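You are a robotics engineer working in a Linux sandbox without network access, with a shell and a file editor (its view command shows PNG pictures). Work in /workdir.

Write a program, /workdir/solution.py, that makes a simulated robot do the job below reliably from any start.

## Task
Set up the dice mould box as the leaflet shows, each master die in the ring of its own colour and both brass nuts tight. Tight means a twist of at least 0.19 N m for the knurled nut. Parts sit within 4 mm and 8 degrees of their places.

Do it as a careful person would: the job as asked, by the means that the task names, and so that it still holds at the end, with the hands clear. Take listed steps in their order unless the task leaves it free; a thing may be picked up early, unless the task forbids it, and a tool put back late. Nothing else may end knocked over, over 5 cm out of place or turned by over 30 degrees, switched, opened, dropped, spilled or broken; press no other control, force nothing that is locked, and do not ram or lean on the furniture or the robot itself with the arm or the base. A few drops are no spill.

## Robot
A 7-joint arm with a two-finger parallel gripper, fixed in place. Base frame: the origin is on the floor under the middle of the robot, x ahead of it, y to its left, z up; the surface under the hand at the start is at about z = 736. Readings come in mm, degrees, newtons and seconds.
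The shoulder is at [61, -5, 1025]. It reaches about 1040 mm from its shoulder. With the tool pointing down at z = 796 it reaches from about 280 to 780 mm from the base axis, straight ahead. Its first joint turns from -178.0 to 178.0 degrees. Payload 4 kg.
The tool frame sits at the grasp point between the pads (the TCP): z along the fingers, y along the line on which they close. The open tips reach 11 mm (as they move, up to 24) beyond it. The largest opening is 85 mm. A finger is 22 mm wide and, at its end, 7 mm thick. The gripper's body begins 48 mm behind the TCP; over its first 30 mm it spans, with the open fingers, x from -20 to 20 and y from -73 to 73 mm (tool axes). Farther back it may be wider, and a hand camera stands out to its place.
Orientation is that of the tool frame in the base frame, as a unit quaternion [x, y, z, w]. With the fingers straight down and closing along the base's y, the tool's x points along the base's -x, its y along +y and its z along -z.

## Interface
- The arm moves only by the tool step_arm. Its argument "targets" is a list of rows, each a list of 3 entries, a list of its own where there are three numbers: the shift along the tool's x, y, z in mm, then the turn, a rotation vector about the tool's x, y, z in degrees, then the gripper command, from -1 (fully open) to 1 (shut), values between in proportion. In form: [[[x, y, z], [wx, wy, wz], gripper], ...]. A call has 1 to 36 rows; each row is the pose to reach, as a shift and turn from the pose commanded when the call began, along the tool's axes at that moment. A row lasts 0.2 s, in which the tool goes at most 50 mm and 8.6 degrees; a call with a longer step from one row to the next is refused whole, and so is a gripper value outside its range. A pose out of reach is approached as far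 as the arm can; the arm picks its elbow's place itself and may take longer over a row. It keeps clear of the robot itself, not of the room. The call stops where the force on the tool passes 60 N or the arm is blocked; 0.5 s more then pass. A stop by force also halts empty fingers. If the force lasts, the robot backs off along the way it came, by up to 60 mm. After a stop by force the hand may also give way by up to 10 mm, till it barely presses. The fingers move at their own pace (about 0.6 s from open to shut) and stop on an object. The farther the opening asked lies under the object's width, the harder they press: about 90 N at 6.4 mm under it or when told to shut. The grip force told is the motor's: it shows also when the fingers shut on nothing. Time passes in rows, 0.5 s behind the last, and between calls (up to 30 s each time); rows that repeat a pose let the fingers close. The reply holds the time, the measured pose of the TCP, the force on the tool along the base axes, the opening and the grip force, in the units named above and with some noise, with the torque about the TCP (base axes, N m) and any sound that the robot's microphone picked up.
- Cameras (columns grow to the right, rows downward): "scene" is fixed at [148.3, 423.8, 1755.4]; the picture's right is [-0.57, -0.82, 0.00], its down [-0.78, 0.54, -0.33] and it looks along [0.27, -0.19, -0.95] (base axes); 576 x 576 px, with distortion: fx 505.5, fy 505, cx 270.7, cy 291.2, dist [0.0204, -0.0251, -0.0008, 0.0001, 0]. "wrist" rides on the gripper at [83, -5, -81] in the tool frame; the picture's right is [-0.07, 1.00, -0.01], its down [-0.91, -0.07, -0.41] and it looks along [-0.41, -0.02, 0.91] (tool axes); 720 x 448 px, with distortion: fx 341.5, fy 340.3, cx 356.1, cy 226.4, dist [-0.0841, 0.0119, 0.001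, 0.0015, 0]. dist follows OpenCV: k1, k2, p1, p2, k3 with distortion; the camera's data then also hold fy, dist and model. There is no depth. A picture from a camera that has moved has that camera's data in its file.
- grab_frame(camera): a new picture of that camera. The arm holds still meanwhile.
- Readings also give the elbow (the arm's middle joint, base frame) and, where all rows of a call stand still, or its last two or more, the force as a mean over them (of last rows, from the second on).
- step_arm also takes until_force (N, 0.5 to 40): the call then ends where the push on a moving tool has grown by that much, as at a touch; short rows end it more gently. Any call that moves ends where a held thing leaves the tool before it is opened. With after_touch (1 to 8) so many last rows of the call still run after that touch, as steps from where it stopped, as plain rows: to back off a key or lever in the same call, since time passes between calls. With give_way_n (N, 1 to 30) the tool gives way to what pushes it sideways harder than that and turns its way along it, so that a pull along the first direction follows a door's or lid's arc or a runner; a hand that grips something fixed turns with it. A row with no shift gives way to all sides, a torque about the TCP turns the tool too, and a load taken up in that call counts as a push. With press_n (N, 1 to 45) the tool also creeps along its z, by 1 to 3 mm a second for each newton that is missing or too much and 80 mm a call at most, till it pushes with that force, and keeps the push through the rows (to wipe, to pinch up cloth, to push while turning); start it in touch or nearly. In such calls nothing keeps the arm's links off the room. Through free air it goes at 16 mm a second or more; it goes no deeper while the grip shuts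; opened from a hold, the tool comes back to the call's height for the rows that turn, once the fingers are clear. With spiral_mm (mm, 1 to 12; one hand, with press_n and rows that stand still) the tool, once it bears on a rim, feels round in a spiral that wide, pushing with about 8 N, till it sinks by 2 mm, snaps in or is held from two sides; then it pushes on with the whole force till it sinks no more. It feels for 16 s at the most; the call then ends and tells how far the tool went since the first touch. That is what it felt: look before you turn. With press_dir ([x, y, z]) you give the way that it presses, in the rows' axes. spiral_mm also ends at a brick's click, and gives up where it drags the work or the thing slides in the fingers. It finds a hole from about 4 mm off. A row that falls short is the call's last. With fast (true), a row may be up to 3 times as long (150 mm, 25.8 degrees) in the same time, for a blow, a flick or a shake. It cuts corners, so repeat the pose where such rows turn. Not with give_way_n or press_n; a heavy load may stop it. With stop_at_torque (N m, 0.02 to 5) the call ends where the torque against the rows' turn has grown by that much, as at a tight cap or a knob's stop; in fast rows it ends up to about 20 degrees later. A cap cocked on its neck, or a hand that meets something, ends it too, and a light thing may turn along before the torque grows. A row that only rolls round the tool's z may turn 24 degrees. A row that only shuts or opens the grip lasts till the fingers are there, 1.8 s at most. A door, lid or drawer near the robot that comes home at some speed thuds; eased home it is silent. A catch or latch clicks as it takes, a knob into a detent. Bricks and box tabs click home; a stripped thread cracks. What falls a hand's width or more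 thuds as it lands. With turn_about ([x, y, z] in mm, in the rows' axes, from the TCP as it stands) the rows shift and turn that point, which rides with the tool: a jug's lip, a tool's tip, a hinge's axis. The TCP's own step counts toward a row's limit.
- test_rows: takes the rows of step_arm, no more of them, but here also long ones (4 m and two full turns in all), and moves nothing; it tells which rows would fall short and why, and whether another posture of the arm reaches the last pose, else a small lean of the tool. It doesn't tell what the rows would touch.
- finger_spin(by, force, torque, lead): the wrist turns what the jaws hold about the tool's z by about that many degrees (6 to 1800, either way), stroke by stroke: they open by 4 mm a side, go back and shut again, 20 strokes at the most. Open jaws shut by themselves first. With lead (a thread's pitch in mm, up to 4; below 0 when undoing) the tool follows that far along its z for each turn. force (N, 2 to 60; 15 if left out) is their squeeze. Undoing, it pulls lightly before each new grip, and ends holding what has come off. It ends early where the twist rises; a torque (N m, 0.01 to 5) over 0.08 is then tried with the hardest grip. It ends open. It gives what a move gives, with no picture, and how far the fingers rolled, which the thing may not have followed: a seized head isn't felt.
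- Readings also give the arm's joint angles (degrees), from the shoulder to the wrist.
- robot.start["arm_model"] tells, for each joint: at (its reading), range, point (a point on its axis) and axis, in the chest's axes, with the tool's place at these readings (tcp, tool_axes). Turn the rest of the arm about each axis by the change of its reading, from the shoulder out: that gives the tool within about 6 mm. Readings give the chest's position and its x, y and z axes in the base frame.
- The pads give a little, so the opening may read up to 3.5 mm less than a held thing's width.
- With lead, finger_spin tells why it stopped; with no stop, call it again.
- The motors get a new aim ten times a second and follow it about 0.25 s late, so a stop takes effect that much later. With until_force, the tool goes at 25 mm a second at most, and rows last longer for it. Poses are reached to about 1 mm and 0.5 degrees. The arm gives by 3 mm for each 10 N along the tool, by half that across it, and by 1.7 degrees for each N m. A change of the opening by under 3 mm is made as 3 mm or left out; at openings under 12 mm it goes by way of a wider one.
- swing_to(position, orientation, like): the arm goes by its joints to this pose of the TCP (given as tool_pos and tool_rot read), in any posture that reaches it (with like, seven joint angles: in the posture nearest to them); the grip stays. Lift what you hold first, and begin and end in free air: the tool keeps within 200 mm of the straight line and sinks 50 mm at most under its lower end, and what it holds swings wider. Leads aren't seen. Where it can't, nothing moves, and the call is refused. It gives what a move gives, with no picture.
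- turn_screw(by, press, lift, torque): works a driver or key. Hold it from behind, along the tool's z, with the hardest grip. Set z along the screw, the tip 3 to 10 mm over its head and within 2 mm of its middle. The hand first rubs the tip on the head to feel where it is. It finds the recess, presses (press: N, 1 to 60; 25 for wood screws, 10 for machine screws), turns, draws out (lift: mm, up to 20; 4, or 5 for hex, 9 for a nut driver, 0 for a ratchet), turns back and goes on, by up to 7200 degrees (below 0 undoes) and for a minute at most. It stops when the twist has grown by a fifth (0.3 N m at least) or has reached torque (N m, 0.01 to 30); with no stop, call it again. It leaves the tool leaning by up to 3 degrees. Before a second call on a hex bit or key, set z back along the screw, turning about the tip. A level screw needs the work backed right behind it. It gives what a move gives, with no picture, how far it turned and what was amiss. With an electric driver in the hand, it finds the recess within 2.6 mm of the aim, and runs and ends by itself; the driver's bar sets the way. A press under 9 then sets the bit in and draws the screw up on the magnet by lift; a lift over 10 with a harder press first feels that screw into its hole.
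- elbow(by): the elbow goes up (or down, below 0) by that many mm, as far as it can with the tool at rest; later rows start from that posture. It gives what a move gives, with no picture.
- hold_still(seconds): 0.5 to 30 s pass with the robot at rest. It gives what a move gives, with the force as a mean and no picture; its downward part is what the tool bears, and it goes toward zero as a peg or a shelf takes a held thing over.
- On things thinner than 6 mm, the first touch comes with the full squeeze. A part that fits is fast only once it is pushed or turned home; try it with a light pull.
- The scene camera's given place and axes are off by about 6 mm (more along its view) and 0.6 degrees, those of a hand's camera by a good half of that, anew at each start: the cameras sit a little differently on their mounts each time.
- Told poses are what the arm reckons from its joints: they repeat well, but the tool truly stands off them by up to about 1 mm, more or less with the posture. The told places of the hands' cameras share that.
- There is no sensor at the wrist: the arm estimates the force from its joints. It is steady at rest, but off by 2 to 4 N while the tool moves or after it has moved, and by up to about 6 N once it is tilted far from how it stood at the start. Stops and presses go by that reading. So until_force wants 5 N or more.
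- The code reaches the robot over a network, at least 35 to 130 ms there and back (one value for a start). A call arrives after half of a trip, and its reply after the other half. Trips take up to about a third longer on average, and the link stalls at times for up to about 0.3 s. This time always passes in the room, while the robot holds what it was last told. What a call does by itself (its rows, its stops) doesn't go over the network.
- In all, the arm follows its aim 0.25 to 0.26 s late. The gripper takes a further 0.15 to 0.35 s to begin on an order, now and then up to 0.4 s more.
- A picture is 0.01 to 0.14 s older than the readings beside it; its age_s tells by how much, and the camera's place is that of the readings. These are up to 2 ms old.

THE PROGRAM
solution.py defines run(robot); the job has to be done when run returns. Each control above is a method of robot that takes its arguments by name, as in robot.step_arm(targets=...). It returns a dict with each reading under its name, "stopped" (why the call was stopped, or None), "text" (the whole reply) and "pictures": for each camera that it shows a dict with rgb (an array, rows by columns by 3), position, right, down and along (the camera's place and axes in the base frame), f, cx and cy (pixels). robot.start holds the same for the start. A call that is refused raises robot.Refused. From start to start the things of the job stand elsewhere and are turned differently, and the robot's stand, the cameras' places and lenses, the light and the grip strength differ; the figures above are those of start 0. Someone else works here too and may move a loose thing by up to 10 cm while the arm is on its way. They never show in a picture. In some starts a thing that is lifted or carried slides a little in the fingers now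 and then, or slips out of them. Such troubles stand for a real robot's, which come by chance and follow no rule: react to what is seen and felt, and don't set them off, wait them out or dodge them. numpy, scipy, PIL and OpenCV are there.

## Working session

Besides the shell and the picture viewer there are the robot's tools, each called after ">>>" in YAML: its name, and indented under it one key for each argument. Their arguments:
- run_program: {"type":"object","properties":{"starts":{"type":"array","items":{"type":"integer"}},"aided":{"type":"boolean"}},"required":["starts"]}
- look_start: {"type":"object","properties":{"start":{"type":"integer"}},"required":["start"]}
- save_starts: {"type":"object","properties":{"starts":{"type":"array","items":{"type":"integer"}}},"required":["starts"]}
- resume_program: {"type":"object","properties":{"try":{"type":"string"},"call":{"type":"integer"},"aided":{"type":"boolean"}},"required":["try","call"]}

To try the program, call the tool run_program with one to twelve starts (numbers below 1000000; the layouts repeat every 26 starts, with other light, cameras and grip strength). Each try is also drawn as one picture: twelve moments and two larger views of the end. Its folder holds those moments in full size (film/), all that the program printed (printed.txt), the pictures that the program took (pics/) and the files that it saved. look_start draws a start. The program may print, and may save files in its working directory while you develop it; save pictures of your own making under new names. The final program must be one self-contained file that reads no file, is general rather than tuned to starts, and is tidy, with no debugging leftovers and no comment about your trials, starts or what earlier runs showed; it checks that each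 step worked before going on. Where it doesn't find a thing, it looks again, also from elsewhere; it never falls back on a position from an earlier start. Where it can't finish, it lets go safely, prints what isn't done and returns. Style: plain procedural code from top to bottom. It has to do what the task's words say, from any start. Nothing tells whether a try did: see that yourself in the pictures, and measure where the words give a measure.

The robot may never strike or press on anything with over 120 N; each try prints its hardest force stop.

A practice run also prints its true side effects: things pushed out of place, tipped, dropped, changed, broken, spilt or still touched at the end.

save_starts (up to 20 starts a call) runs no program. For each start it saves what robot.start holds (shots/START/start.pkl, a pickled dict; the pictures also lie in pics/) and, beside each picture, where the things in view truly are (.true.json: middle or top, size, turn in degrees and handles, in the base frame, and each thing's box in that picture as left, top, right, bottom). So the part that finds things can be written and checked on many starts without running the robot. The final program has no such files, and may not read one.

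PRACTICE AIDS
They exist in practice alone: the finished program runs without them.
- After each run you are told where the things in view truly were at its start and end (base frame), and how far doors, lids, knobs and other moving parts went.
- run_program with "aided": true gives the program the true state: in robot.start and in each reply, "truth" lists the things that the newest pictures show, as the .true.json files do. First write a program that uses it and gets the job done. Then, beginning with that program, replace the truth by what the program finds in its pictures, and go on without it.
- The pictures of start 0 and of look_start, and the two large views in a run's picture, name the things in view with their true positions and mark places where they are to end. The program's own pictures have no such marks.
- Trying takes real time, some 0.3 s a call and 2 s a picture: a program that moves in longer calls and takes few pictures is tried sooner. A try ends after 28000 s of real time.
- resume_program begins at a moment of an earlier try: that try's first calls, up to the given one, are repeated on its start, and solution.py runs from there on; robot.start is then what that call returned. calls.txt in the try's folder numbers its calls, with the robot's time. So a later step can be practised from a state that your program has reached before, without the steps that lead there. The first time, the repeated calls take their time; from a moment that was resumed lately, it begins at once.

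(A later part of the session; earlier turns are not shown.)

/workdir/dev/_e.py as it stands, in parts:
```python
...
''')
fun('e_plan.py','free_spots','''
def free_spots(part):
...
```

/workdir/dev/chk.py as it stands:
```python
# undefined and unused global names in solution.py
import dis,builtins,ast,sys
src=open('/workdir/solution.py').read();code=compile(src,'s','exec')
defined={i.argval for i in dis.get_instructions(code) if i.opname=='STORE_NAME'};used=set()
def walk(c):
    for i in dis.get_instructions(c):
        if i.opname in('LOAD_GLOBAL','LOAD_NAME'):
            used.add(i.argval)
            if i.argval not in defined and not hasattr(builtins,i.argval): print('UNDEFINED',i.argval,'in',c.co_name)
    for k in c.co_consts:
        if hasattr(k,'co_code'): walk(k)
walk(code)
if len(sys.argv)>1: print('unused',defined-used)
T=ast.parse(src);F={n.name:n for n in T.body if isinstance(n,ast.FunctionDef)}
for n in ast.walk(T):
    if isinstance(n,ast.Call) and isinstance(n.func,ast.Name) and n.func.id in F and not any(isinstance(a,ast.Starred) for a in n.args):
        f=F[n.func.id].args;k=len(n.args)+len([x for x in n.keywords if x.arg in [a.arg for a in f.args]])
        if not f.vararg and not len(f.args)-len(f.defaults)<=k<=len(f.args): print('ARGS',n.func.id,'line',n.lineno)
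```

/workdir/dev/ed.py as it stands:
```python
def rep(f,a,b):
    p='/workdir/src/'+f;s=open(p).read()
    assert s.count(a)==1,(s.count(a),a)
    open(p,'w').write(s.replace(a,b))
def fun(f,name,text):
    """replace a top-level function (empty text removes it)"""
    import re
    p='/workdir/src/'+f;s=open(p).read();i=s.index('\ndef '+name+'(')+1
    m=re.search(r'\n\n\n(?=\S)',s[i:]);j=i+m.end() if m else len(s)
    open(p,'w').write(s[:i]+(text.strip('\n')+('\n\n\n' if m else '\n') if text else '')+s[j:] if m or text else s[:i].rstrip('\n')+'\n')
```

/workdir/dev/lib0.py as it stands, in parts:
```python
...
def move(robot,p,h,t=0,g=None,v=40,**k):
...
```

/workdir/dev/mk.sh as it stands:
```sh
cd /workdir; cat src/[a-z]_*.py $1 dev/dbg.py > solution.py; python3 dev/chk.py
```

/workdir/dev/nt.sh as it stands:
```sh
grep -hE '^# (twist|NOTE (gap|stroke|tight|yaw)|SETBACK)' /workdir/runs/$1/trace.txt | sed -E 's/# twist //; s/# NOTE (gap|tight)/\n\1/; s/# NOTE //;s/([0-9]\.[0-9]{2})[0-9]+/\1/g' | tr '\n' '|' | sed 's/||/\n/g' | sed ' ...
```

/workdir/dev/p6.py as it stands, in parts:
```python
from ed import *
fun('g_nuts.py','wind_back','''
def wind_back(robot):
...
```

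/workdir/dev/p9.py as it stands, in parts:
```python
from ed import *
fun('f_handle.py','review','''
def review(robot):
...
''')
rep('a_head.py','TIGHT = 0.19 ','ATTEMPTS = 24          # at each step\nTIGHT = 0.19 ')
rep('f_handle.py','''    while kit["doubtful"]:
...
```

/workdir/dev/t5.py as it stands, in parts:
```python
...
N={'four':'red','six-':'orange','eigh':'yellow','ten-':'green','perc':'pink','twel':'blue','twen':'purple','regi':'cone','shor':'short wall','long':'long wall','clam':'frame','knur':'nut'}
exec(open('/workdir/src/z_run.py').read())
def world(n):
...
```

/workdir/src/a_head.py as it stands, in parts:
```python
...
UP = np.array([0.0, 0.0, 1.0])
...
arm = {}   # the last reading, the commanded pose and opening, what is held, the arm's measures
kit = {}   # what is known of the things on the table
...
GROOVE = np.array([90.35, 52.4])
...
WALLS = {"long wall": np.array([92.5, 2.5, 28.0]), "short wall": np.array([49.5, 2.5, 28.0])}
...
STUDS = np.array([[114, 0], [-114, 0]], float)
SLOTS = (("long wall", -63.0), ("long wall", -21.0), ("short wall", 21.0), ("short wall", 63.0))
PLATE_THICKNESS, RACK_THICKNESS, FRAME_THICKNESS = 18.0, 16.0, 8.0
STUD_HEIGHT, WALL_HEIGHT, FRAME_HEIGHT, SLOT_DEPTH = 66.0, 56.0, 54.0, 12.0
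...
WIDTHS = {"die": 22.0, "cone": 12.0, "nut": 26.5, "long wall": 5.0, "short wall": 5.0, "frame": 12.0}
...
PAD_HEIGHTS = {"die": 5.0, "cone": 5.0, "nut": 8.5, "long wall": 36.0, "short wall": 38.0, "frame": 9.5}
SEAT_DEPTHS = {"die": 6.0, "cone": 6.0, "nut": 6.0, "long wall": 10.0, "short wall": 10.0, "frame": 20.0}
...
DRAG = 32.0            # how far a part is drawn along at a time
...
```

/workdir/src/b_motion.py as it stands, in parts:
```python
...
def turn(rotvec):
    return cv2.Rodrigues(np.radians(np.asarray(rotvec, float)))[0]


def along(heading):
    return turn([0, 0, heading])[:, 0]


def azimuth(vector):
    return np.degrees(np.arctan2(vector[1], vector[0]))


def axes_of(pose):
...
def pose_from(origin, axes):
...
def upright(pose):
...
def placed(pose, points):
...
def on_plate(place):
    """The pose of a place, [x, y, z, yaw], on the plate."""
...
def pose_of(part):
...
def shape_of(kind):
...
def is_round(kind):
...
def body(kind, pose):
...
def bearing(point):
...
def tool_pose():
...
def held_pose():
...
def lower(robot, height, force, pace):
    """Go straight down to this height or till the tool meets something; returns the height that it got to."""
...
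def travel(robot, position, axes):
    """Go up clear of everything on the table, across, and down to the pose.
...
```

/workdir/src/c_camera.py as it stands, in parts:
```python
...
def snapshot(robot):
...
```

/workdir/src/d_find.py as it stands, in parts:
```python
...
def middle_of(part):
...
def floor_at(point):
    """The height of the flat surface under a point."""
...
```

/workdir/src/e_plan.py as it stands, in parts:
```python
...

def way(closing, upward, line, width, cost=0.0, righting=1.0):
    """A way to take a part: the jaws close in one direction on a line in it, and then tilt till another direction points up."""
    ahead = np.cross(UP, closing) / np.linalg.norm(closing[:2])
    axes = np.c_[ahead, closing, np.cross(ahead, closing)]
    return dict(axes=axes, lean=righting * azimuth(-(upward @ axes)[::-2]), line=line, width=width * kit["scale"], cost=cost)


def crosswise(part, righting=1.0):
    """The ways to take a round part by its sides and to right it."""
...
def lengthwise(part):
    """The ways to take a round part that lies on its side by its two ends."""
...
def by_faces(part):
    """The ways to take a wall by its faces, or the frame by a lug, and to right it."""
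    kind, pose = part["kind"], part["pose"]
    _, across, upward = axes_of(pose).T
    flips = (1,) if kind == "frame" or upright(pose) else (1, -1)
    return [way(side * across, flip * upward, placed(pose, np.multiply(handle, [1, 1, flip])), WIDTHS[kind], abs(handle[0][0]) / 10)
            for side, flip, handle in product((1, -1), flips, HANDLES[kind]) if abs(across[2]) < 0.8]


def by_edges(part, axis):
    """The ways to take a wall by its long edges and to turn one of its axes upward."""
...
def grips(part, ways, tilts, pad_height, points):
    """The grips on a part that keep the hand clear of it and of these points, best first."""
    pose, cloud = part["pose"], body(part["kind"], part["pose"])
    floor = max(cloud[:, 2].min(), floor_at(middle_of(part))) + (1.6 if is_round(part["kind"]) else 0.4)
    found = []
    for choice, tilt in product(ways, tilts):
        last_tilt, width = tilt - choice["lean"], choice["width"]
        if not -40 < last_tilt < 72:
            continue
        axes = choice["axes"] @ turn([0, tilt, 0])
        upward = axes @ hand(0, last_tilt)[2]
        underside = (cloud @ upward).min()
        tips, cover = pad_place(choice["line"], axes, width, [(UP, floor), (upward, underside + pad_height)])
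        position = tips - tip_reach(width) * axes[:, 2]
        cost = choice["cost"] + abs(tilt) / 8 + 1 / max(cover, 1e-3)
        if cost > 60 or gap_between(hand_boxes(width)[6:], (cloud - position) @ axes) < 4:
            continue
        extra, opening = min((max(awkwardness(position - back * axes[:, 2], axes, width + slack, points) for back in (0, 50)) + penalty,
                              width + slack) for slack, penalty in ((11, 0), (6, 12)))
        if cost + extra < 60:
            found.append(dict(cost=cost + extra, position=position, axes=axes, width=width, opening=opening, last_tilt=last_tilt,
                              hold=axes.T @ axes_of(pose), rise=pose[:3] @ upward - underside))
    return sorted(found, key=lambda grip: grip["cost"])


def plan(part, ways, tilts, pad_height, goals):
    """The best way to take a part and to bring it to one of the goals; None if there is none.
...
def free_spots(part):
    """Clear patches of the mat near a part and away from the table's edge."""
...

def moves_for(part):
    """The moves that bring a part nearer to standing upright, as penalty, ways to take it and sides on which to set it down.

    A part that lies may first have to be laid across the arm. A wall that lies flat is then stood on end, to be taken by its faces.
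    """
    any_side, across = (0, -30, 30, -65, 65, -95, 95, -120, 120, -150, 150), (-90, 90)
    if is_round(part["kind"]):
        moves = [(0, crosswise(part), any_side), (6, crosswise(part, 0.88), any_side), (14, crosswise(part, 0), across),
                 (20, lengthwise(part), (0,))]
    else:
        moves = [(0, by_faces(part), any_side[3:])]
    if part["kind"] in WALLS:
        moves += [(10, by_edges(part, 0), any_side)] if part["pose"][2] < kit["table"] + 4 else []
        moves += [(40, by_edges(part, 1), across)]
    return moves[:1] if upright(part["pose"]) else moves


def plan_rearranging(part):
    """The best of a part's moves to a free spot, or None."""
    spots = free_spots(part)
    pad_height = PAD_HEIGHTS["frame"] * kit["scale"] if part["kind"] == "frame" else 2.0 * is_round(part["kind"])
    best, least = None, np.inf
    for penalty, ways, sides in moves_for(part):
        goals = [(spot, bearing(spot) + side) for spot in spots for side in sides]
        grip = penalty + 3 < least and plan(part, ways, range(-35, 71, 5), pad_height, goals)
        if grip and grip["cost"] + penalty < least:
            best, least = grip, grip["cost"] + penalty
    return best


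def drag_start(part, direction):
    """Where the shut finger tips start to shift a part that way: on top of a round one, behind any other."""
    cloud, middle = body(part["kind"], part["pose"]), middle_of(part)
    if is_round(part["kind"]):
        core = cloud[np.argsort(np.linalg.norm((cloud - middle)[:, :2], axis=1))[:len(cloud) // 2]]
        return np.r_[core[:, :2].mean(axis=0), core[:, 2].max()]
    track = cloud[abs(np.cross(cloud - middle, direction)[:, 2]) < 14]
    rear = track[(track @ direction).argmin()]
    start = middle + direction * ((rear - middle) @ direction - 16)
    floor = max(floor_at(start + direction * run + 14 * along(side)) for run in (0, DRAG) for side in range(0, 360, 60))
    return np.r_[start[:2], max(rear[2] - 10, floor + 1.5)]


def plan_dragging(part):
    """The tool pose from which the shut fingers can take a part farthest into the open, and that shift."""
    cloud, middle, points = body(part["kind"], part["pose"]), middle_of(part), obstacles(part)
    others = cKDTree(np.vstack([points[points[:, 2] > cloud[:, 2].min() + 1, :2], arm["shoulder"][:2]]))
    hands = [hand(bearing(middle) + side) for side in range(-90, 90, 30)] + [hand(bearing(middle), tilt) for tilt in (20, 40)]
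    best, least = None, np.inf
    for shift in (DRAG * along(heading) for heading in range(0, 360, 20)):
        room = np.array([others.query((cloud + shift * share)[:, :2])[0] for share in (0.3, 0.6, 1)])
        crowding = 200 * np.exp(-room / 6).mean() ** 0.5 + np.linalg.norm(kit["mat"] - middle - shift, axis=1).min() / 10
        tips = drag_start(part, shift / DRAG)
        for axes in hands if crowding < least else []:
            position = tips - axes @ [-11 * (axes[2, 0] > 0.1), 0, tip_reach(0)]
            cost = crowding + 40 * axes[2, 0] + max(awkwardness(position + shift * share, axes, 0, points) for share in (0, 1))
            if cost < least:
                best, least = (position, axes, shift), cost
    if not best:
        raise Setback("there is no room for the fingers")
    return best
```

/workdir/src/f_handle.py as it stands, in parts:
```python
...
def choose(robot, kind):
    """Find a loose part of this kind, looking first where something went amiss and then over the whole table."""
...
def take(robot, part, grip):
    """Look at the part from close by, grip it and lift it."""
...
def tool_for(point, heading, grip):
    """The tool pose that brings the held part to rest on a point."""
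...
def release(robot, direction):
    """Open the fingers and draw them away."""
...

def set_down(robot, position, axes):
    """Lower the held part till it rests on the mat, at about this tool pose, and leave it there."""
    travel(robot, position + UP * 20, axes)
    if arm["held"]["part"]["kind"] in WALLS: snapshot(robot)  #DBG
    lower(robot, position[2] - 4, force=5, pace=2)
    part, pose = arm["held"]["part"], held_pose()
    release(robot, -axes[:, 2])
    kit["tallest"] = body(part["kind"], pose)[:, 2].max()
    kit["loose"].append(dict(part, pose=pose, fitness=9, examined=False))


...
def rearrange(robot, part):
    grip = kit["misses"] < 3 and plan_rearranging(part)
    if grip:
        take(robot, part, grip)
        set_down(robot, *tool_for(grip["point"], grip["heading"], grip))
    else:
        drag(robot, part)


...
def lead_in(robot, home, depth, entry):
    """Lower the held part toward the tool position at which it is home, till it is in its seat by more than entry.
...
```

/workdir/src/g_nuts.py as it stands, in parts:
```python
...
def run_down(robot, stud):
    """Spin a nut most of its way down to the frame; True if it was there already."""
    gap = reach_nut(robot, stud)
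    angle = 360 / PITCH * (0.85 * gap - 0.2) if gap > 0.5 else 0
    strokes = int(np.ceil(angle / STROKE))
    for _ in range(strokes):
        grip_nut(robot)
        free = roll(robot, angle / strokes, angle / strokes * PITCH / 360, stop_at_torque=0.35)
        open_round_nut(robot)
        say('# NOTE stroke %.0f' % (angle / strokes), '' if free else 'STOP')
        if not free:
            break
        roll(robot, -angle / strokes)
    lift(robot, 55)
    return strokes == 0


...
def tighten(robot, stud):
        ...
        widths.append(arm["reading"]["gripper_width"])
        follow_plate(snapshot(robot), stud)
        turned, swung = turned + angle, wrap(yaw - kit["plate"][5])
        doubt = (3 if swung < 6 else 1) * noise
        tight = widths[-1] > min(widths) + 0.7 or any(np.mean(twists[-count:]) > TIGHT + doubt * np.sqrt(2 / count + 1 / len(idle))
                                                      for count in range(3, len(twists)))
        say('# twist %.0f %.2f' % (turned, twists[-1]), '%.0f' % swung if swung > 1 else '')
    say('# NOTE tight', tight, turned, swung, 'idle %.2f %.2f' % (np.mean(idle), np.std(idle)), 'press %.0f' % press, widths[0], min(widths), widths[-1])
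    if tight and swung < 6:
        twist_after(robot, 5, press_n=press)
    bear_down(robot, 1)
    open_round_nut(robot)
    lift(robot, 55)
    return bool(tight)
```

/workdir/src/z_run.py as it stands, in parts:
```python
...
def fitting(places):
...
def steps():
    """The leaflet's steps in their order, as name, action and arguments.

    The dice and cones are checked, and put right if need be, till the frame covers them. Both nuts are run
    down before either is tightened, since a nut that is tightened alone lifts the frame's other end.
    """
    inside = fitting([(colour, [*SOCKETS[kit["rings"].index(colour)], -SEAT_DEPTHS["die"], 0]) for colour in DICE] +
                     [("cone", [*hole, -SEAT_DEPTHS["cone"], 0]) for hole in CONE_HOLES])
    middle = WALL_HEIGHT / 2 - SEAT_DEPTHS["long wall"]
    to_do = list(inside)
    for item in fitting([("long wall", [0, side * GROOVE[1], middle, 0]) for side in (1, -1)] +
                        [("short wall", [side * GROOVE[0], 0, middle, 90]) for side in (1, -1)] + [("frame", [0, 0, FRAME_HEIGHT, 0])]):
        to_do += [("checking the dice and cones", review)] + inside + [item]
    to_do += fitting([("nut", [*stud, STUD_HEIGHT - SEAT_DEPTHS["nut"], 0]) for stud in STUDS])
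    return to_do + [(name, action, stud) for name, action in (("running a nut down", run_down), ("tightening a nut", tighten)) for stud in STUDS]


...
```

```bash
cd /workdir/dev; python3 - <<'E'
from ed import *
rep('g_nuts.py','(0.85 * gap - 0.2) if gap > 0.5 else 0','(0.85 * gap - 0.3) if gap > 0.65 else 0')
rep('g_nuts.py','if tight and swung < 6:','if tight and swung < 1.5:')
rep('a_head.py','''SLOTS = ((''','''GROOVES = (("long wall", 0, GROOVE[1], 0), ("long wall", 0, -GROOVE[1], 0), ("short wall", GROOVE[0], 0, 90), ("short wall", -GROOVE[0], 0, 90))
SLOTS = ((''')
rep('z_run.py','''    middle = WALL_HEIGHT / 2 - SEAT_DEPTHS["long wall"]
    to_do = list(inside)
    for item in fitting([("long wall", [0, side * GROOVE[1], middle, 0]) for side in (1, -1)] +
                        [("short wall", [side * GROOVE[0], 0, middle, 90]) for side in (1, -1)] + [("frame", [0, 0, FRAME_HEIGHT, 0])]):
''','''    walls = [(kind, [x, y, WALL_HEIGHT / 2 - SEAT_DEPTHS[kind], yaw]) for kind, x, y, yaw in GROOVES]
    to_do = list(inside)
    for item in fitting(walls + [("frame", [0, 0, FRAME_HEIGHT, 0])]):
''')
rep('e_plan.py','def way(closing, upward, line, width, cost=0.0, righting=1.0):','def way(closing, upward, line, width, cost=0.0, righting=1.0, slack=11.0):')
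rep('e_plan.py','width=width * kit["scale"], cost=cost)','width=width * kit["scale"], cost=cost, slack=slack)')
rep('e_plan.py','''    flips = (1,) if kind == "frame" or upright(pose) else (1, -1)
    return [way(side * across, flip * upward, placed(pose, np.multiply(handle, [1, 1, flip])), WIDTHS[kind], abs(handle[0][0]) / 10)
''','''    flips, slack = ((1,), 11) if kind == "frame" or upright(pose) else ((1, -1), 32)
    return [way(side * across, flip * upward, placed(pose, np.multiply(handle, [1, 1, flip])), WIDTHS[kind], abs(handle[0][0]) / 10, 1, slack)
''')
rep('e_plan.py','for slack, penalty in ((11, 0), (6, 12)))','for slack, penalty in ((choice["slack"], 0), (0.55 * choice["slack"], 12)))')
fun('e_plan.py','moves_for','''def free_slots(part, half_length, sides):
    """Goals on the floors of the rack's empty slots and of the plate's empty grooves that are long enough."""
    slots = [(kind, np.r_[placed(kit["rack"], [0, slot, -SLOT_DEPTH]), kit["rack"][3:]]) for kind, slot in SLOTS if "rack" in kit]
    slots += [(kind, on_plate([x, y, -SEAT_DEPTHS[kind], yaw])) for kind, x, y, yaw in GROOVES]
    taken = np.array([pose_of(other) for other in kit["loose"] + kit["fitted"] if other["kind"] in WALLS and other is not part]).reshape(-1, 7)
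    return [(pose[:3], pose[5] + side) for kind, pose in slots for side in sides
            if WALLS[kind][0] >= half_length and (np.linalg.norm((taken - pose)[:, :2], axis=1) > 20).all()]


def moves_for(part):
    """The moves that bring a part nearer to standing upright, as penalty, ways to take it and goals.

    A part that lies may first have to be laid across the arm. A wall that lies flat is then stood on end, if possible
    in a slot, to be taken by its faces.
    """
    kind, spots = part["kind"], free_spots(part)
    ahead, across, aside = ([(spot, bearing(spot) + side) for spot in spots for side in sides]
                            for sides in ((0, -30, 30), (-90, 90), (-65, 65, -95, 95, -120, 120, -150, 150)))
    if is_round(kind):
        moves = [(0, crosswise(part), ahead + aside), (6, crosswise(part, 0.88), ahead + aside), (14, crosswise(part, 0), across),
                 (20, lengthwise(part), ahead[::3])]
    else:
        moves = [(12, by_faces(part), aside)]
    if kind in WALLS:
        moves += [(0, by_faces(part), free_slots(part, WALLS[kind][0], (0, 180))), (60, by_edges(part, 1), across)]
        if part["pose"][2] < kit["table"] + 4:
            moves += [(20, by_edges(part, 0), free_slots(part, 0, (-90, 90))), (45, by_edges(part, 0), ahead + aside)]
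    return moves[:1] if upright(part["pose"]) else sorted(moves, key=lambda move: move[0])
''')
fun('e_plan.py','plan_rearranging','''def plan_rearranging(part):
    """The best of a part's moves, or None."""
    pad_height = PAD_HEIGHTS["frame"] * kit["scale"] if part["kind"] == "frame" else 2.0 * is_round(part["kind"])
    best, least = None, np.inf
    for penalty, ways, goals in moves_for(part):
        grip = penalty + 3 < least and plan(part, ways, range(-35, 71, 5), pad_height, goals)
        if grip and grip["cost"] + penalty < least:
            best, least = grip, grip["cost"] + penalty
    return best
''')
fun('e_plan.py','drag_start','''def drag_start(part, shift):
    """Where the shut finger tips start to shift a part: on top of a round one, behind any other; None if they would pass over it."""
    cloud, middle, direction = body(part["kind"], part["pose"]), middle_of(part), along(azimuth(shift))
    if is_round(part["kind"]):
        core = cloud[np.argsort(np.linalg.norm((cloud - middle)[:, :2], axis=1))[:len(cloud) // 2]]
        return np.r_[core[:, :2].mean(axis=0), core[:, 2].max()]
    track = cloud[abs(np.cross(cloud - middle, direction)[:, 2]) < 14]
    depths = (track - middle) @ direction
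    start, rim = middle + direction * (depths.min() - 16), track[depths < depths.min() + 2, 2].max()
    floor = max(floor_at(start + shift * share + 14 * along(side)) for share in (0, 0.5, 1) for side in range(0, 360, 60))
    return np.r_[start[:2], max(rim - 10, floor + 1.5)] if rim > floor + 3 else None
''')
rep('e_plan.py','''    for shift in (DRAG * along(heading) for heading in range(0, 360, 20)):
''','''    for shift in (DRAG * (1 if is_round(part["kind"]) else 2) * along(part["pose"][5] + side) for side in range(0, 360, 15)):
''')
rep('e_plan.py','''        tips = drag_start(part, shift / DRAG)
        for axes in hands if crowding < least else []:''','''        tips = drag_start(part, shift)
        for axes in hands if crowding < least and tips is not None else []:''')
fun('f_handle.py','set_down','''def set_down(robot, position, axes, depth=0.0):
    """Lower the held part till it rests, at about this tool pose, on the mat or in a slot of this depth, and leave it there."""
    in_slot = depth > 1
    travel(robot, position + UP * (70 if in_slot else 20), axes)
    if arm["held"]["part"]["kind"] in WALLS: snapshot(robot)  #DBG
    if in_slot:
        lead_in(robot, position, depth, 3.0)
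    else:
        lower(robot, position[2] - 4, force=5, pace=2)
    part, pose = arm["held"]["part"], held_pose()
    pose[2] -= in_slot * (tool_pose()[0] - position)[2]
    release(robot, -axes[:, 2])
    kit["tallest"] = body(part["kind"], pose)[:, 2].max()
    kit["loose"].append(dict(part, pose=pose, fitness=9, examined=in_slot))
''')
rep('f_handle.py','''        set_down(robot, *tool_for(grip["point"], grip["heading"], grip))
''','''        set_down(robot, *tool_for(grip["point"], grip["heading"], grip), floor_at(grip["point"]) - grip["point"][2])
''')
E
cat t9.py
```

```text
exec(open('/workdir/dev/t5.py').read().split("if __name__")[0])
rng=np.random.default_rng(int(sys.argv[1]));t0=time.time();from collections import Counter;C=Counter();lo,hi=map(int,sys.argv[3:5])
for it in range(int(sys.argv[2])):
    n=int(rng.integers(26));world(n);s=kit['scale'];k=int(rng.integers(lo,hi));S=places()
    for i,(kind,place) in enumerate(S[:k+1]):
        P=[p for p in kit['loose'] if p['kind']==kind]
        if P: forget(P[-1])
        if i<k: kit['fitted'].append(dict(kind=kind,place=place))
    while True:
        c=(kit.get('rack',kit['plate']) if kind in WALLS else kit['plate'])[:3]+np.r_[rng.normal(size=2)*[70,160][it%2],0]
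        pose=np.r_[0,0,0,0,rng.choice([51,90,180]) if kind=='nut' else 90,rng.uniform(0,360),s]
        if kind in WALLS: pose[3:5]=rng.choice([0,90,90]),0
        pts=body(kind,pose);pose[:3]=np.r_[(c-(pts.min(0)+pts.max(0))/2)[:2],floor_at(c)-pts[:,2].min()]
        O=obstacles();O=O[O[:,2]>floor_at(c)+1];pts=body(kind,pose);pts=np.vstack([pts,(pts+pts.mean(0))/2,pts.mean(0)])
        r=np.linalg.norm((c-arm['shoulder'])[:2]);d=cKDTree(O[:,:2]).query(pts[:,:2])[0].min()
        if d>3.5 and 300<r<830:break
    part=dict(kind=kind,pose=pose);kit['loose'].append(part);out=chain(part,place,8)
    bad=out[-1] in('FAIL','LOOP');C[(shape_of(kind),out[-1] if bad else len(out))]+=1
    if bad or it<6: print(n,kind,pose[:6],'r%d'%r,'floor',round(floor_at(c)-kit['table']),'gap %.0f'%d,*out)
print(sorted(C.items(),key=str),time.time()-t0)
```

```bash
cd /workdir/dev; sed -n '/^def chain/,/^if __name/p' t5.py
```

```text
def chain(part,place,n=6):
    out=[]
    for j in range(n):
        what,g=decide(part,place)
        if what=='fail': return out+['FAIL']
        if what=='drag':
            part['pose']=part['pose'].copy();part['pose'][:3]+=g[2];part['pose'][2]+=floor_at(middle_of(part))-body(part['kind'],part['pose'])[:,2].min();out.append('drag');continue
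        out.append('%d:%d>%d'%(g['cost'],round(ht(g['axes'])[1]),round(g['last_tilt'])))
        if what=='fit': return out
        R=hand(g['heading'],g['last_tilt'])@g['hold']
        if part['kind'] in WALLS and R[2,2]<-.5: R=R@np.diag([1,-1,-1])
        part['pose']=pose_from(g['point']+UP*g['rise'],R)
    return out+['LOOP']
if __name__=='__main__':
```

```bash
cd /workdir/dev; python3 - <<'E'
from ed import *
rep('f_handle.py','''    if in_slot:
        lead_in(robot, position, depth, 3.0)
    else:
        lower(robot, position[2] - 4, force=5, pace=2)
    part, pose = arm["held"]["part"], held_pose()
    pose[2] -= in_slot * (tool_pose()[0] - position)[2]
''','''    if in_slot:
        lead_in(robot, position, depth, 3.0)
    else:
        lower(robot, position[2] - 4, force=5, pace=2)
    part, pose = arm["held"]["part"], held_pose()
    if in_slot:
        right_way_up = np.sign(axes_of(pose)[2, 2] + 0.5)
        pose = pose_from(position + axes @ arm["held"]["origin"], axes @ arm["held"]["axes"] * [1, right_way_up, right_way_up])
''')
s=open('t5.py').read()
s=s.replace("round(g['last_tilt'])))","round(g['last_tilt']))+('S' if what!='fit' and g['point'][2]>kit['table']+1 else ''))")
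open('t5.py','w').write(s)
E
sed -i 's/if bad or it<6: print(n,kind,pose\[:6\]/if bad or it<int(sys.argv[5]): print(n,k,pose[[0,1,3,5]].round()/' t9.py; timeout 570 python3 t9.py 1 40 11 15 40 | sed 's/  */ /g; s/\. / /g'
```

```text
12 13 [ 659 -191 0 342.] r628 floor 16 gap 69 3:0>0
8 14 [ 658 -132 90 194.] r612 floor 15 gap 109 3:0>0 8:-20>70S 8:-20>70 4:0>0
8 12 [592 -46 90 353.] r533 floor 15 gap 16 12:0>0 7:-20>70S 13:55>-35S 3:0>0
19 14 [ 511 -334 0 22.] r561 floor 0 gap 145 4:0>0
11 13 [ 540 -195 90 271.] r517 floor 16 gap 19 9:0>0 8:-20>70S 8:-20>70 4:0>0
1 11 [ 451 -433 90 101.] r583 floor 0 gap 69 10:-35>55S 9:55>-35S 2:0>0
5 13 [656 -38 90 331.] r597 floor 15 gap 35 3:0>0 8:-20>70S 13:-20>70S 4:0>0
24 14 [ 613 -220 90 88.] r595 floor 15 gap 173 4:0>0 25:-35>55S 12:-30>60S 4:0>0
19 14 [510 -9 0 297.] r449 floor 15 gap 53 4:0>0
11 11 [ 684 -222 0 292.] r662 floor 0 gap 14 3:0>0
8 14 [ 603 -185 90 93.] r573 floor 15 gap 152 4:0>0 8:-20>70S 8:-20>70 4:0>0
19 11 [ 669 -236 90 211.] r652 floor 0 gap 35 8:-20>70S 16:-30>60S 5:0>0
21 13 [ 378 -195 90 132.] r372 floor 0 gap 35 3:0>0 7:-20>70 9:-25>65S 5:0>0
3 11 [416 -41 90 113.] r358 floor 0 gap 48 6:-20>70S 15:-25>65S 3:0>0
8 14 [ 648 -165 90 285.] r611 floor 15 gap 127 4:0>0 8:-20>70S 8:-20>70 4:0>0
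18 14 [ 438 -216 90 248.] r435 floor 0 gap 12 11:55>-35S 7:-20>70S 5:0>0
13 13 [ 607 -152 90 106.] r567 floor 15 gap 27 4:0>0 8:-20>70S 8:-20>70 4:0>0
19 14 [ 639 -256 90 145.] r632 floor 0 gap 45 15:-20>70S 12:-30>60S 4:0>0
18 12 [ 589 -116 0 72.] r541 floor 15 gap 5 2:0>0
0 14 [615 -74 90 6.] r559 floor 15 gap 133 3:0>0 7:-20>70 10:-30>60S 5:0>0
5 12 [ 697 -141 90 269.] r652 floor 15 gap 44 4:0>0 8:-20>70S 15:-25>65S 4:0>0
11 13 [ 625 -176 0 109.] r592 floor 16 gap 92 4:0>0
11 14 [ 550 -140 0 218.] r509 floor 16 gap 65 4:0>0
20 13 [747 103 90 172.] r694 floor 0 gap 67 13:-30>60S 9:-20>70S 4:0>0
3 12 [ 694 -123 0 285.] r645 floor 16 gap 60 3:0>0
14 13 [ 595 -321 0 57.] r623 floor 0 gap 46 4:0>0
24 14 [ 634 -170 0 258.] r598 floor 15 gap 127 5:0>0
25 12 [ 674 -481 0 345.] r780 floor 0 gap 54 4:15>15
7 14 [ 592 -137 90 304.] r549 floor 15 gap 181 4:0>0 11:55>-35S 8:-20>70S 5:0>0
24 14 [405 -26 0 34.] r345 floor 0 gap 84 4:0>0
23 13 [ 4 -547 90 104.] r550 floor 16 gap 19 3:0>0 9:-30>60S 8:-20>70S 4:0>0
2 14 [ 42 -636 0 56.] r635 floor 15 gap 106 3:0>0
10 11 [ 795 -208 90 168.] r763 floor 0 gap 48 5:10>10 8:-20>70S 8:-20>70 2:0>0
24 11 [ 624 -434 90 12.] r711 floor 0 gap 150 8:-20>70S 15:-25>65S 4:0>0
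20 14 [531 -17 90 249.] r471 floor 16 gap 53 4:0>0 10:50>-40S 8:-20>70S 5:0>0
22 11 [ -46 -548 90 272.] r557 floor 0 gap 49 6:-20>70S 10:55>-35S 1:0>0
10 11 [ 578 -277 0 179.] r587 floor 0 gap 12 2:0>0
0 13 [788 44 90 127.] r729 floor 0 gap 80 10:55>-35S 9:-30>60S 5:0>0
14 11 [ 765 -251 90 249.] r748 floor 0 gap 37 drag drag 8:-20>70S 15:-30>60S 4:0>0
13 14 [ 394 -379 0 292.] r505 floor 0 gap 166 3:0>0
[(('long wall', 1), 5), (('long wall', 3), 5), (('long wall', 4), 3), (('long wall', 5), 1), (('short wall', 1), 10), (('short wall', 3), 4), (('short wall', 4), 12)] 23.590994596481323
```

```bash
cd /workdir; cat > dev/x15.py <<'E'
def topple(robot,kind):
    part=choose(robot,kind);grip=plan_rearranging(part);take(robot,part,grip);p,R=tool_for(grip['point'],grip['heading'],grip)
    set_down(robot,p,R@turn([16,0,0]));kit['loose'].pop();kit['doubtful'].append(p)
_steps=steps
def steps():
    S=[]
    for s in _steps():
        if s[1] is review or s[1] is fit_part and shape_of(s[2]) in('die','cone'): continue
        S+=[('topple',topple,s[2])]*(s[1] is fit_part and s[2] in WALLS)+[s]
    return S
ATTEMPTS=9
E
sh dev/mk.sh dev/x15.py
```

```text
(no output)
```

>>> run_program:
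  starts: [201,300,301,302]
  aided: true

```text
start 201: the program ran to its end; ended at 2309 s after 1252 calls; force stops 0; side effects: none; picture: runs/040_start201/film.png
truly, at the start (base frame, mm): mould plate middle [547.0, 211.0, 773.0], turned -77.0 degrees; four-sided master die middle [483.0, 509.0, 751.0], turned 76.0 degrees; six-sided master die middle [465.0, 397.0, 755.0], turned -52.0 degrees; eight-sided master die middle [606.0, 472.0, 754.0], turned 10.0 degrees; ten-sided master die middle [419.0, 445.0, 754.0], turned -140.0 degrees; percentile master die middle [749.0, 503.0, 754.0], turned -52.0 degrees; twelve-sided master die middle [414.0, 189.0, 754.0], turned 152.0 degrees; twenty-sided master die middle [385.0, 102.0, 754.0], turned -155.0 degrees; register cone middle [624.0, 542.0, 745.0], turned -158.0 degrees; register cone middle [790.0, 228.0, 745.0], turned 38.0 degrees; register cone middle [590.0, 431.0, 745.0], turned -152.0 degrees; register cone middle [543.0, 443.0, 745.0], turned -95.0 degrees; short mould wall middle [535.0, -76.0, 764.0], turned -85.0 degrees; short mould wall middle [574.0, -73.0, 764.0], turned -85.0 degrees; long mould wall middle [613.0, -69.0, 764.0], turned -85.0 degrees; long mould wall middle [652.0, -65.0, 764.0], turned -85.0 degrees
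truly, at the end (base frame, mm): mould plate middle [548.0, 211.0, 773.0], turned -77.0 degrees; four-sided master die middle [483.0, 509.0, 751.0], turned 76.0 degrees; six-sided master die middle [465.0, 397.0, 755.0], turned -52.0 degrees; eight-sided master die middle [606.0, 472.0, 754.0], turned 10.0 degrees; ten-sided master die middle [419.0, 445.0, 754.0], turned -140.0 degrees; percentile master die middle [749.0, 503.0, 754.0], turned -52.0 degrees; twelve-sided master die middle [414.0, 189.0, 754.0], turned 152.0 degrees; twenty-sided master die middle [385.0, 102.0, 754.0], turned -155.0 degrees; register cone middle [624.0, 542.0, 745.0], turned -158.0 degrees; register cone middle [790.0, 228.0, 745.0], turned 38.0 degrees; register cone middle [590.0, 431.0, 745.0], turned -152.0 degrees; register cone middle [543.0, 443.0, 745.0], turned -95.0 degrees; short mould wall middle [530.0, 293.0, 768.0], turned -167.0 degrees; short mould wall middle [566.0, 129.0, 768.0], turned -167.0 degrees; long mould wall middle [500.0, 200.0, 768.0], turned -77.0 degrees; long mould wall middle [596.0, 222.0, 768.0], turned 102.0 degrees
fitting a long wall: it did not go into its seat
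fitting a short wall: the fingers did not get hold of it
The mould box is set up and both nuts are tight.
real 2272

start 300: the program ran to its end; ended at 2866 s after 1537 calls; force stops 0; side effects: none; picture: runs/040_start300/film.png
truly, at the start (base frame, mm): mould plate middle [597.0, 159.0, 784.0], turned -83.0 degrees; four-sided master die middle [403.0, 604.0, 760.0], turned 57.0 degrees; six-sided master die middle [458.0, 470.0, 764.0], turned 94.0 degrees; eight-sided master die middle [456.0, 508.0, 764.0], turned -32.0 degrees; ten-sided master die middle [444.0, 2.0, 763.0], turned 56.0 degrees; percentile master die middle [791.0, 466.0, 763.0], turned 46.0 degrees; twelve-sided master die middle [382.0, 322.0, 763.0], turned -24.0 degrees; twenty-sided master die middle [472.0, 369.0, 764.0], turned 49.0 degrees; register cone middle [359.0, 402.0, 754.0], turned 118.0 degrees; register cone middle [422.0, 251.0, 754.0], turned -120.0 degrees; register cone middle [604.0, 389.0, 754.0], turned 47.0 degrees; register cone middle [566.0, 422.0, 754.0], turned -41.0 degrees; short mould wall middle [556.0, -137.0, 774.0], turned -86.0 degrees; short mould wall middle [596.0, -135.0, 774.0], turned -86.0 degrees; long mould wall middle [637.0, -132.0, 774.0], turned -86.0 degrees; long mould wall middle [677.0, -130.0, 774.0], turned -86.0 degrees
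truly, at the end (base frame, mm): mould plate middle [598.0, 160.0, 784.0], turned -84.0 degrees; four-sided master die middle [403.0, 604.0, 760.0], turned 57.0 degrees; six-sided master die middle [458.0, 470.0, 764.0], turned 94.0 degrees; eight-sided master die middle [456.0, 508.0, 764.0], turned -32.0 degrees; ten-sided master die middle [444.0, 2.0, 763.0], turned 56.0 degrees; percentile master die middle [791.0, 466.0, 763.0], turned 46.0 degrees; twelve-sided master die middle [382.0, 322.0, 763.0], turned -24.0 degrees; twenty-sided master die middle [472.0, 369.0, 764.0], turned 49.0 degrees; register cone middle [359.0, 402.0, 754.0], turned 118.0 degrees; register cone middle [604.0, 389.0, 754.0], turned 47.0 degrees; register cone middle [566.0, 422.0, 754.0], turned -41.0 degrees; short mould wall middle [590.0, 247.0, 778.0], turned 6.0 degrees; short mould wall middle [607.0, 73.0, 778.0], turned -174.0 degrees; long mould wall middle [548.0, 154.0, 778.0], turned -84.0 degrees; long mould wall middle [649.0, 165.0, 778.0], turned 96.0 degrees; clamp frame middle [599.0, 160.0, 814.0], turned -84.0 degrees
fitting a long wall: it slipped out of the fingers
fitting a long wall: the fingers did not get hold of it
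fitting a long wall: it did not go into its seat
fitting a long wall: it slipped out of the fingers
fitting a long wall: it slipped out of the fingers
fitting a short wall: it slipped out of the fingers
fitting a short wall: it did not go into its seat
fitting a nut: it slipped out of the fingers
The mould box is set up and both nuts are tight.
real 2758

start 301: the program crashed; ended at 1696 s after 723 calls; force stops 0; side effects: none; picture: runs/040_start301/film.png
truly, at the start (base frame, mm): mould plate middle [542.0, 97.0, 786.0], turned -94.0 degrees; four-sided master die middle [339.0, 495.0, 763.0], turned 59.0 degrees; six-sided master die middle [539.0, 398.0, 767.0], turned 23.0 degrees; eight-sided master die middle [524.0, 274.0, 767.0], turned 55.0 degrees; ten-sided master die middle [377.0, 430.0, 766.0], turned 22.0 degrees; percentile master die middle [739.0, 329.0, 766.0], turned 4.0 degrees; twelve-sided master die middle [600.0, 400.0, 766.0], turned -84.0 degrees; twenty-sided master die middle [680.0, 373.0, 767.0], turned 179.0 degrees; register cone middle [807.0, 252.0, 757.0], turned 77.0 degrees; register cone middle [633.0, 438.0, 757.0], turned 104.0 degrees; register cone middle [433.0, 178.0, 757.0], turned 139.0 degrees; register cone middle [687.0, 257.0, 757.0], turned 142.0 degrees; short mould wall middle [529.0, -181.0, 777.0], turned -86.0 degrees; short mould wall middle [569.0, -179.0, 777.0], turned -86.0 degrees; long mould wall middle [609.0, -176.0, 777.0], turned -86.0 degrees; long mould wall middle [649.0, -173.0, 777.0], turned -86.0 degrees
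truly, at the end (base frame, mm): mould plate middle [542.0, 97.0, 786.0], turned -94.0 degrees; four-sided master die middle [339.0, 495.0, 763.0], turned 59.0 degrees; six-sided master die middle [539.0, 398.0, 767.0], turned 23.0 degrees; eight-sided master die middle [524.0, 274.0, 767.0], turned 55.0 degrees; ten-sided master die middle [377.0, 430.0, 766.0], turned 22.0 degrees; percentile master die middle [739.0, 329.0, 766.0], turned 4.0 degrees; twelve-sided master die middle [600.0, 400.0, 766.0], turned -84.0 degrees; twenty-sided master die middle [680.0, 373.0, 767.0], turned 179.0 degrees; register cone middle [807.0, 252.0, 757.0], turned 77.0 degrees; register cone middle [633.0, 438.0, 757.0], turned 104.0 degrees; register cone middle [433.0, 178.0, 757.0], turned 139.0 degrees; register cone middle [687.0, 257.0, 757.0], turned 142.0 degrees; short mould wall middle [529.0, -181.0, 777.0], turned -86.0 degrees; short mould wall middle [569.0, -179.0, 777.0], turned -86.0 degrees; long mould wall middle [592.0, 93.0, 781.0], turned 86.0 degrees; long mould wall middle [541.0, 183.0, 852.0], turned 74.0 degrees
topple: it slipped out of the fingers
topple: it was not found
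topple: it was not found
topple: it was not found
topple: it was not found
topple: it was not found
topple: it was not found
topple: it was not found
topple: it was not found
topple: it was not found
real 1322
Traceback (most recent call last):
  File "solution.py", line 1828, in run
    try: job(Spy(robot))
         ~~~^^^^^^^^^^^^
  File "solution.py", line 1788, in run
    print("Not done: " + ", ".join(dict.fromkeys(item[0] for item in to_do if not is_fitted(item[-1]))))
                                   ~~~~~~~~~~~~~^^^^^^^^^^^^^^^^^^^^^^^^^^^^^^^^^^^^^^^^^^^^^^^^^^^^^^
  File "solution.py", line 1788, in <genexpr>
    print("Not done: " + ", ".join(dict.fromkeys(item[0] for item in to_do if not is_fitted(item[-1]))))
                                                                                  ~~~~~~~~~^^^^^^^^^^
  File "solution.py", line 1570, in is_fitted
    return any(part["place"] == place for part in kit["fitted"])
  File "solution.py", line 1570, in <genexpr>
    return any(part["place"] == place for part in kit["fitted"])
               ^^^^^^^^^^^^^^^^^^^^^^
ValueError: operands could not be broadcast together with shapes (2,) (4,)

start 302: the program ran to its end; ended at 2207 s after 1158 calls; force stops 0; side effects: none; picture: runs/040_start302/film.png
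truly, at the start (base frame, mm): mould plate middle [404.0, 100.0, 773.0], turned 116.0 degrees; four-sided master die middle [650.0, 176.0, 749.0], turned -9.0 degrees; six-sided master die middle [801.0, 433.0, 754.0], turned 121.0 degrees; eight-sided master die middle [529.0, 269.0, 753.0], turned 72.0 degrees; ten-sided master die middle [800.0, 146.0, 752.0], turned 36.0 degrees; percentile master die middle [449.0, 338.0, 752.0], turned -103.0 degrees; twelve-sided master die middle [627.0, 378.0, 752.0], turned -36.0 degrees; twenty-sided master die middle [518.0, 373.0, 753.0], turned 155.0 degrees; register cone middle [416.0, 297.0, 743.0], turned 164.0 degrees; register cone middle [623.0, 482.0, 743.0], turned 151.0 degrees; register cone middle [689.0, 238.0, 743.0], turned -117.0 degrees; register cone middle [729.0, 375.0, 743.0], turned 64.0 degrees; short mould wall middle [497.0, -233.0, 763.0], turned -93.0 degrees; short mould wall middle [538.0, -235.0, 763.0], turned -93.0 degrees; long mould wall middle [578.0, -237.0, 763.0], turned -93.0 degrees; long mould wall middle [619.0, -240.0, 763.0], turned -93.0 degrees
truly, at the end (base frame, mm): mould plate middle [403.0, 99.0, 773.0], turned 116.0 degrees; four-sided master die middle [650.0, 176.0, 749.0], turned -9.0 degrees; six-sided master die middle [801.0, 433.0, 754.0], turned 121.0 degrees; eight-sided master die middle [529.0, 269.0, 753.0], turned 72.0 degrees; ten-sided master die middle [800.0, 146.0, 752.0], turned 36.0 degrees; percentile master die middle [449.0, 338.0, 752.0], turned -103.0 degrees; twelve-sided master die middle [627.0, 378.0, 752.0], turned -36.0 degrees; twenty-sided master die middle [518.0, 373.0, 753.0], turned 155.0 degrees; register cone middle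 [416.0, 297.0, 743.0], turned 164.0 degrees; register cone middle [623.0, 482.0, 743.0], turned 151.0 degrees; register cone middle [689.0, 238.0, 743.0], turned -117.0 degrees; register cone middle [729.0, 375.0, 743.0], turned 64.0 degrees; short mould wall middle [441.0, 20.0, 767.0], turned 26.0 degrees; short mould wall middle [365.0, 178.0, 767.0], turned -154.0 degrees; long mould wall middle [449.0, 122.0, 767.0], turned 116.0 degrees; long mould wall middle [357.0, 77.0, 767.0], turned 116.0 degrees
fitting a long wall: it slipped out of the fingers
fitting a long wall: it slipped out of the fingers
fitting a short wall: it slipped out of the fingers
fitting a short wall: it did not go into its seat
The mould box is set up and both nuts are tight.
real 2111
```

```bash
cd /workdir; for r in 201 300 302; do echo == $r; awk '/^##/{printf "\n%s %s: ",$2,$4} /^# plan/&&!/inf/{pl=$0} /^# short/{sh=$3"/"$4} /set_down\/release\/set_jaws/{printf "[down %s] ",sh;sh=""} / release\/set_jaws/{printf "[fit %s] ",sh;sh=""} $1+0>0{n=$1} /SETBACK/{printf "<%s %s %s %s> ",n,$(NF-1),$NF,sh;sh=""} /NOTE drag/{printf "drag "}' runs/040_start$r/trace.txt | grep -E 'long|short'; done;  for r in 201 300 302; do sh dev/nt.sh 040_start$r 2000 | sed -E 's/\|stroke [0-9]+//g; s/^(gap[^|]*\|).*((\|[^|]*){9})$/\1..\2/' | tr '\n' ' '; echo; done
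```

```text
== 201
fitting long: <234 its seat 9.9/39> [down ] [down -0.3/3] [down 0.8/1] [fit 0.0/1] 
fitting long: [down 1.2/1] [down 1.5/1] [fit -0.8/1] 
fitting short: [down -0.2/7] [down ] [fit -0.3/1] 
fitting short: <588 of it > [down 0.8/1] [down 0.7/1] [fit -0.5/1] 
== 300
fitting long: <76 the fingers > <95 of it > [down 1.0/3] [down 1.8/1] <327 its seat 15.1/39> [down ] [fit 0.0/1] 
fitting long: <407 the fingers > [down 0.4/1] <456 the fingers > [fit -1.2/1] 
fitting short: [down 0.6/3] [down ] <594 the fingers > [fit 0.2/1] 
fitting short: <838 its seat 11.6/39> [down ] [down 1.5/4] [fit 3.7/1] 
== 302
fitting long: <76 the fingers > [down -0.7/7] [down 0.4/1] [fit -1.0/1] 
fitting long: [down 0.5/2] <242 the fingers > [down -0.9/1] [fit -0.8/1] 
fitting short: [down 0.0/7] [down 0.7/2] [fit -0.4/1] 
fitting short: <470 the fingers > [down ] <677 its seat 9.3/39> [down ] [down 1.7/2] [fit -0.6/1] 
# SETBACK fitting a long wall it did not go into its seat|# SETBACK fitting a short wall the fingers did not get hold of it gap 5.96 frame.10  gap 1.76 frame.10  gap.56 frame.20 gap 6.36 frame.10  gap 1.66 frame.10  gap.26 frame.30 gap.56 frame.30|..|217.32|220.43|223.38|226-.04|229.27|237.22|240.33|243.33|246.43  tight True 246.08 idle-.14.08 press 10 23.2 23.2 24.0 gap.46 frame.30|..|89.11|92.25|95.05|98.01|106.01|114.29|117.34|120.36|123.47  tight True 123.05 idle-.16.08 press 10 24.8 23.2 23.5|  
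# SETBACK fitting a long wall it slipped out of the fingers|# SETBACK fitting a long wall the fingers did not get hold of it|# SETBACK fitting a long wall it did not go into its seat|# SETBACK fitting a long wall it slipped out of the fingers|# SETBACK fitting a long wall it slipped out of the fingers|# SETBACK fitting a short wall it slipped out of the fingers|# SETBACK fitting a short wall it did not go into its seat|# SETBACK fitting a nut it slipped out of the fingers gap 5.72 frame-.25  gap 1.32 frame-.05  gap.52 frame-.05 gap 5.92 frame-.35  gap 1.22 frame-.05  gap.82 frame-.15  gap.02 frame-.05 gap.32 frame-.15|..|256.34|259.18|262.21|265.33|268.30|271.30|274.33|277.39|280.46  tight True 280.05 idle.07.07 press 10 24.8 24.5 24.5 gap.12 frame.05|17.27|20.29|23.25|26.43|29.44  tight True 29.45 idle.08.07 press 10 24.5 24.5 24.5|  
# SETBACK fitting a long wall it slipped out of the fingers|# SETBACK fitting a long wall it slipped out of the fingers|# SETBACK fitting a short wall it slipped out of the fingers|# SETBACK fitting a short wall it did not go into its seat gap 5.96 frame-.18  gap 1.46 frame-.38  gap-.04 frame-.08 gap 6.06 frame-.28  gap 1.36 frame-.28  gap.56 frame-.18 gap.16 frame-.18|..|91.20|94.24|97.24|100.43|103.17|106.38|109.24|112.35|115.38  tight True 115-.23 idle.07.06 press 21 24.4 24.4 24.4 gap.16 frame.02|..|34.02|42.04|50-.01|58.06|66.03|74.19|82.45|85.36|88.55  tight True 88-.32 idle.11.05 press 21 24.4 24.4 24.4|  
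```

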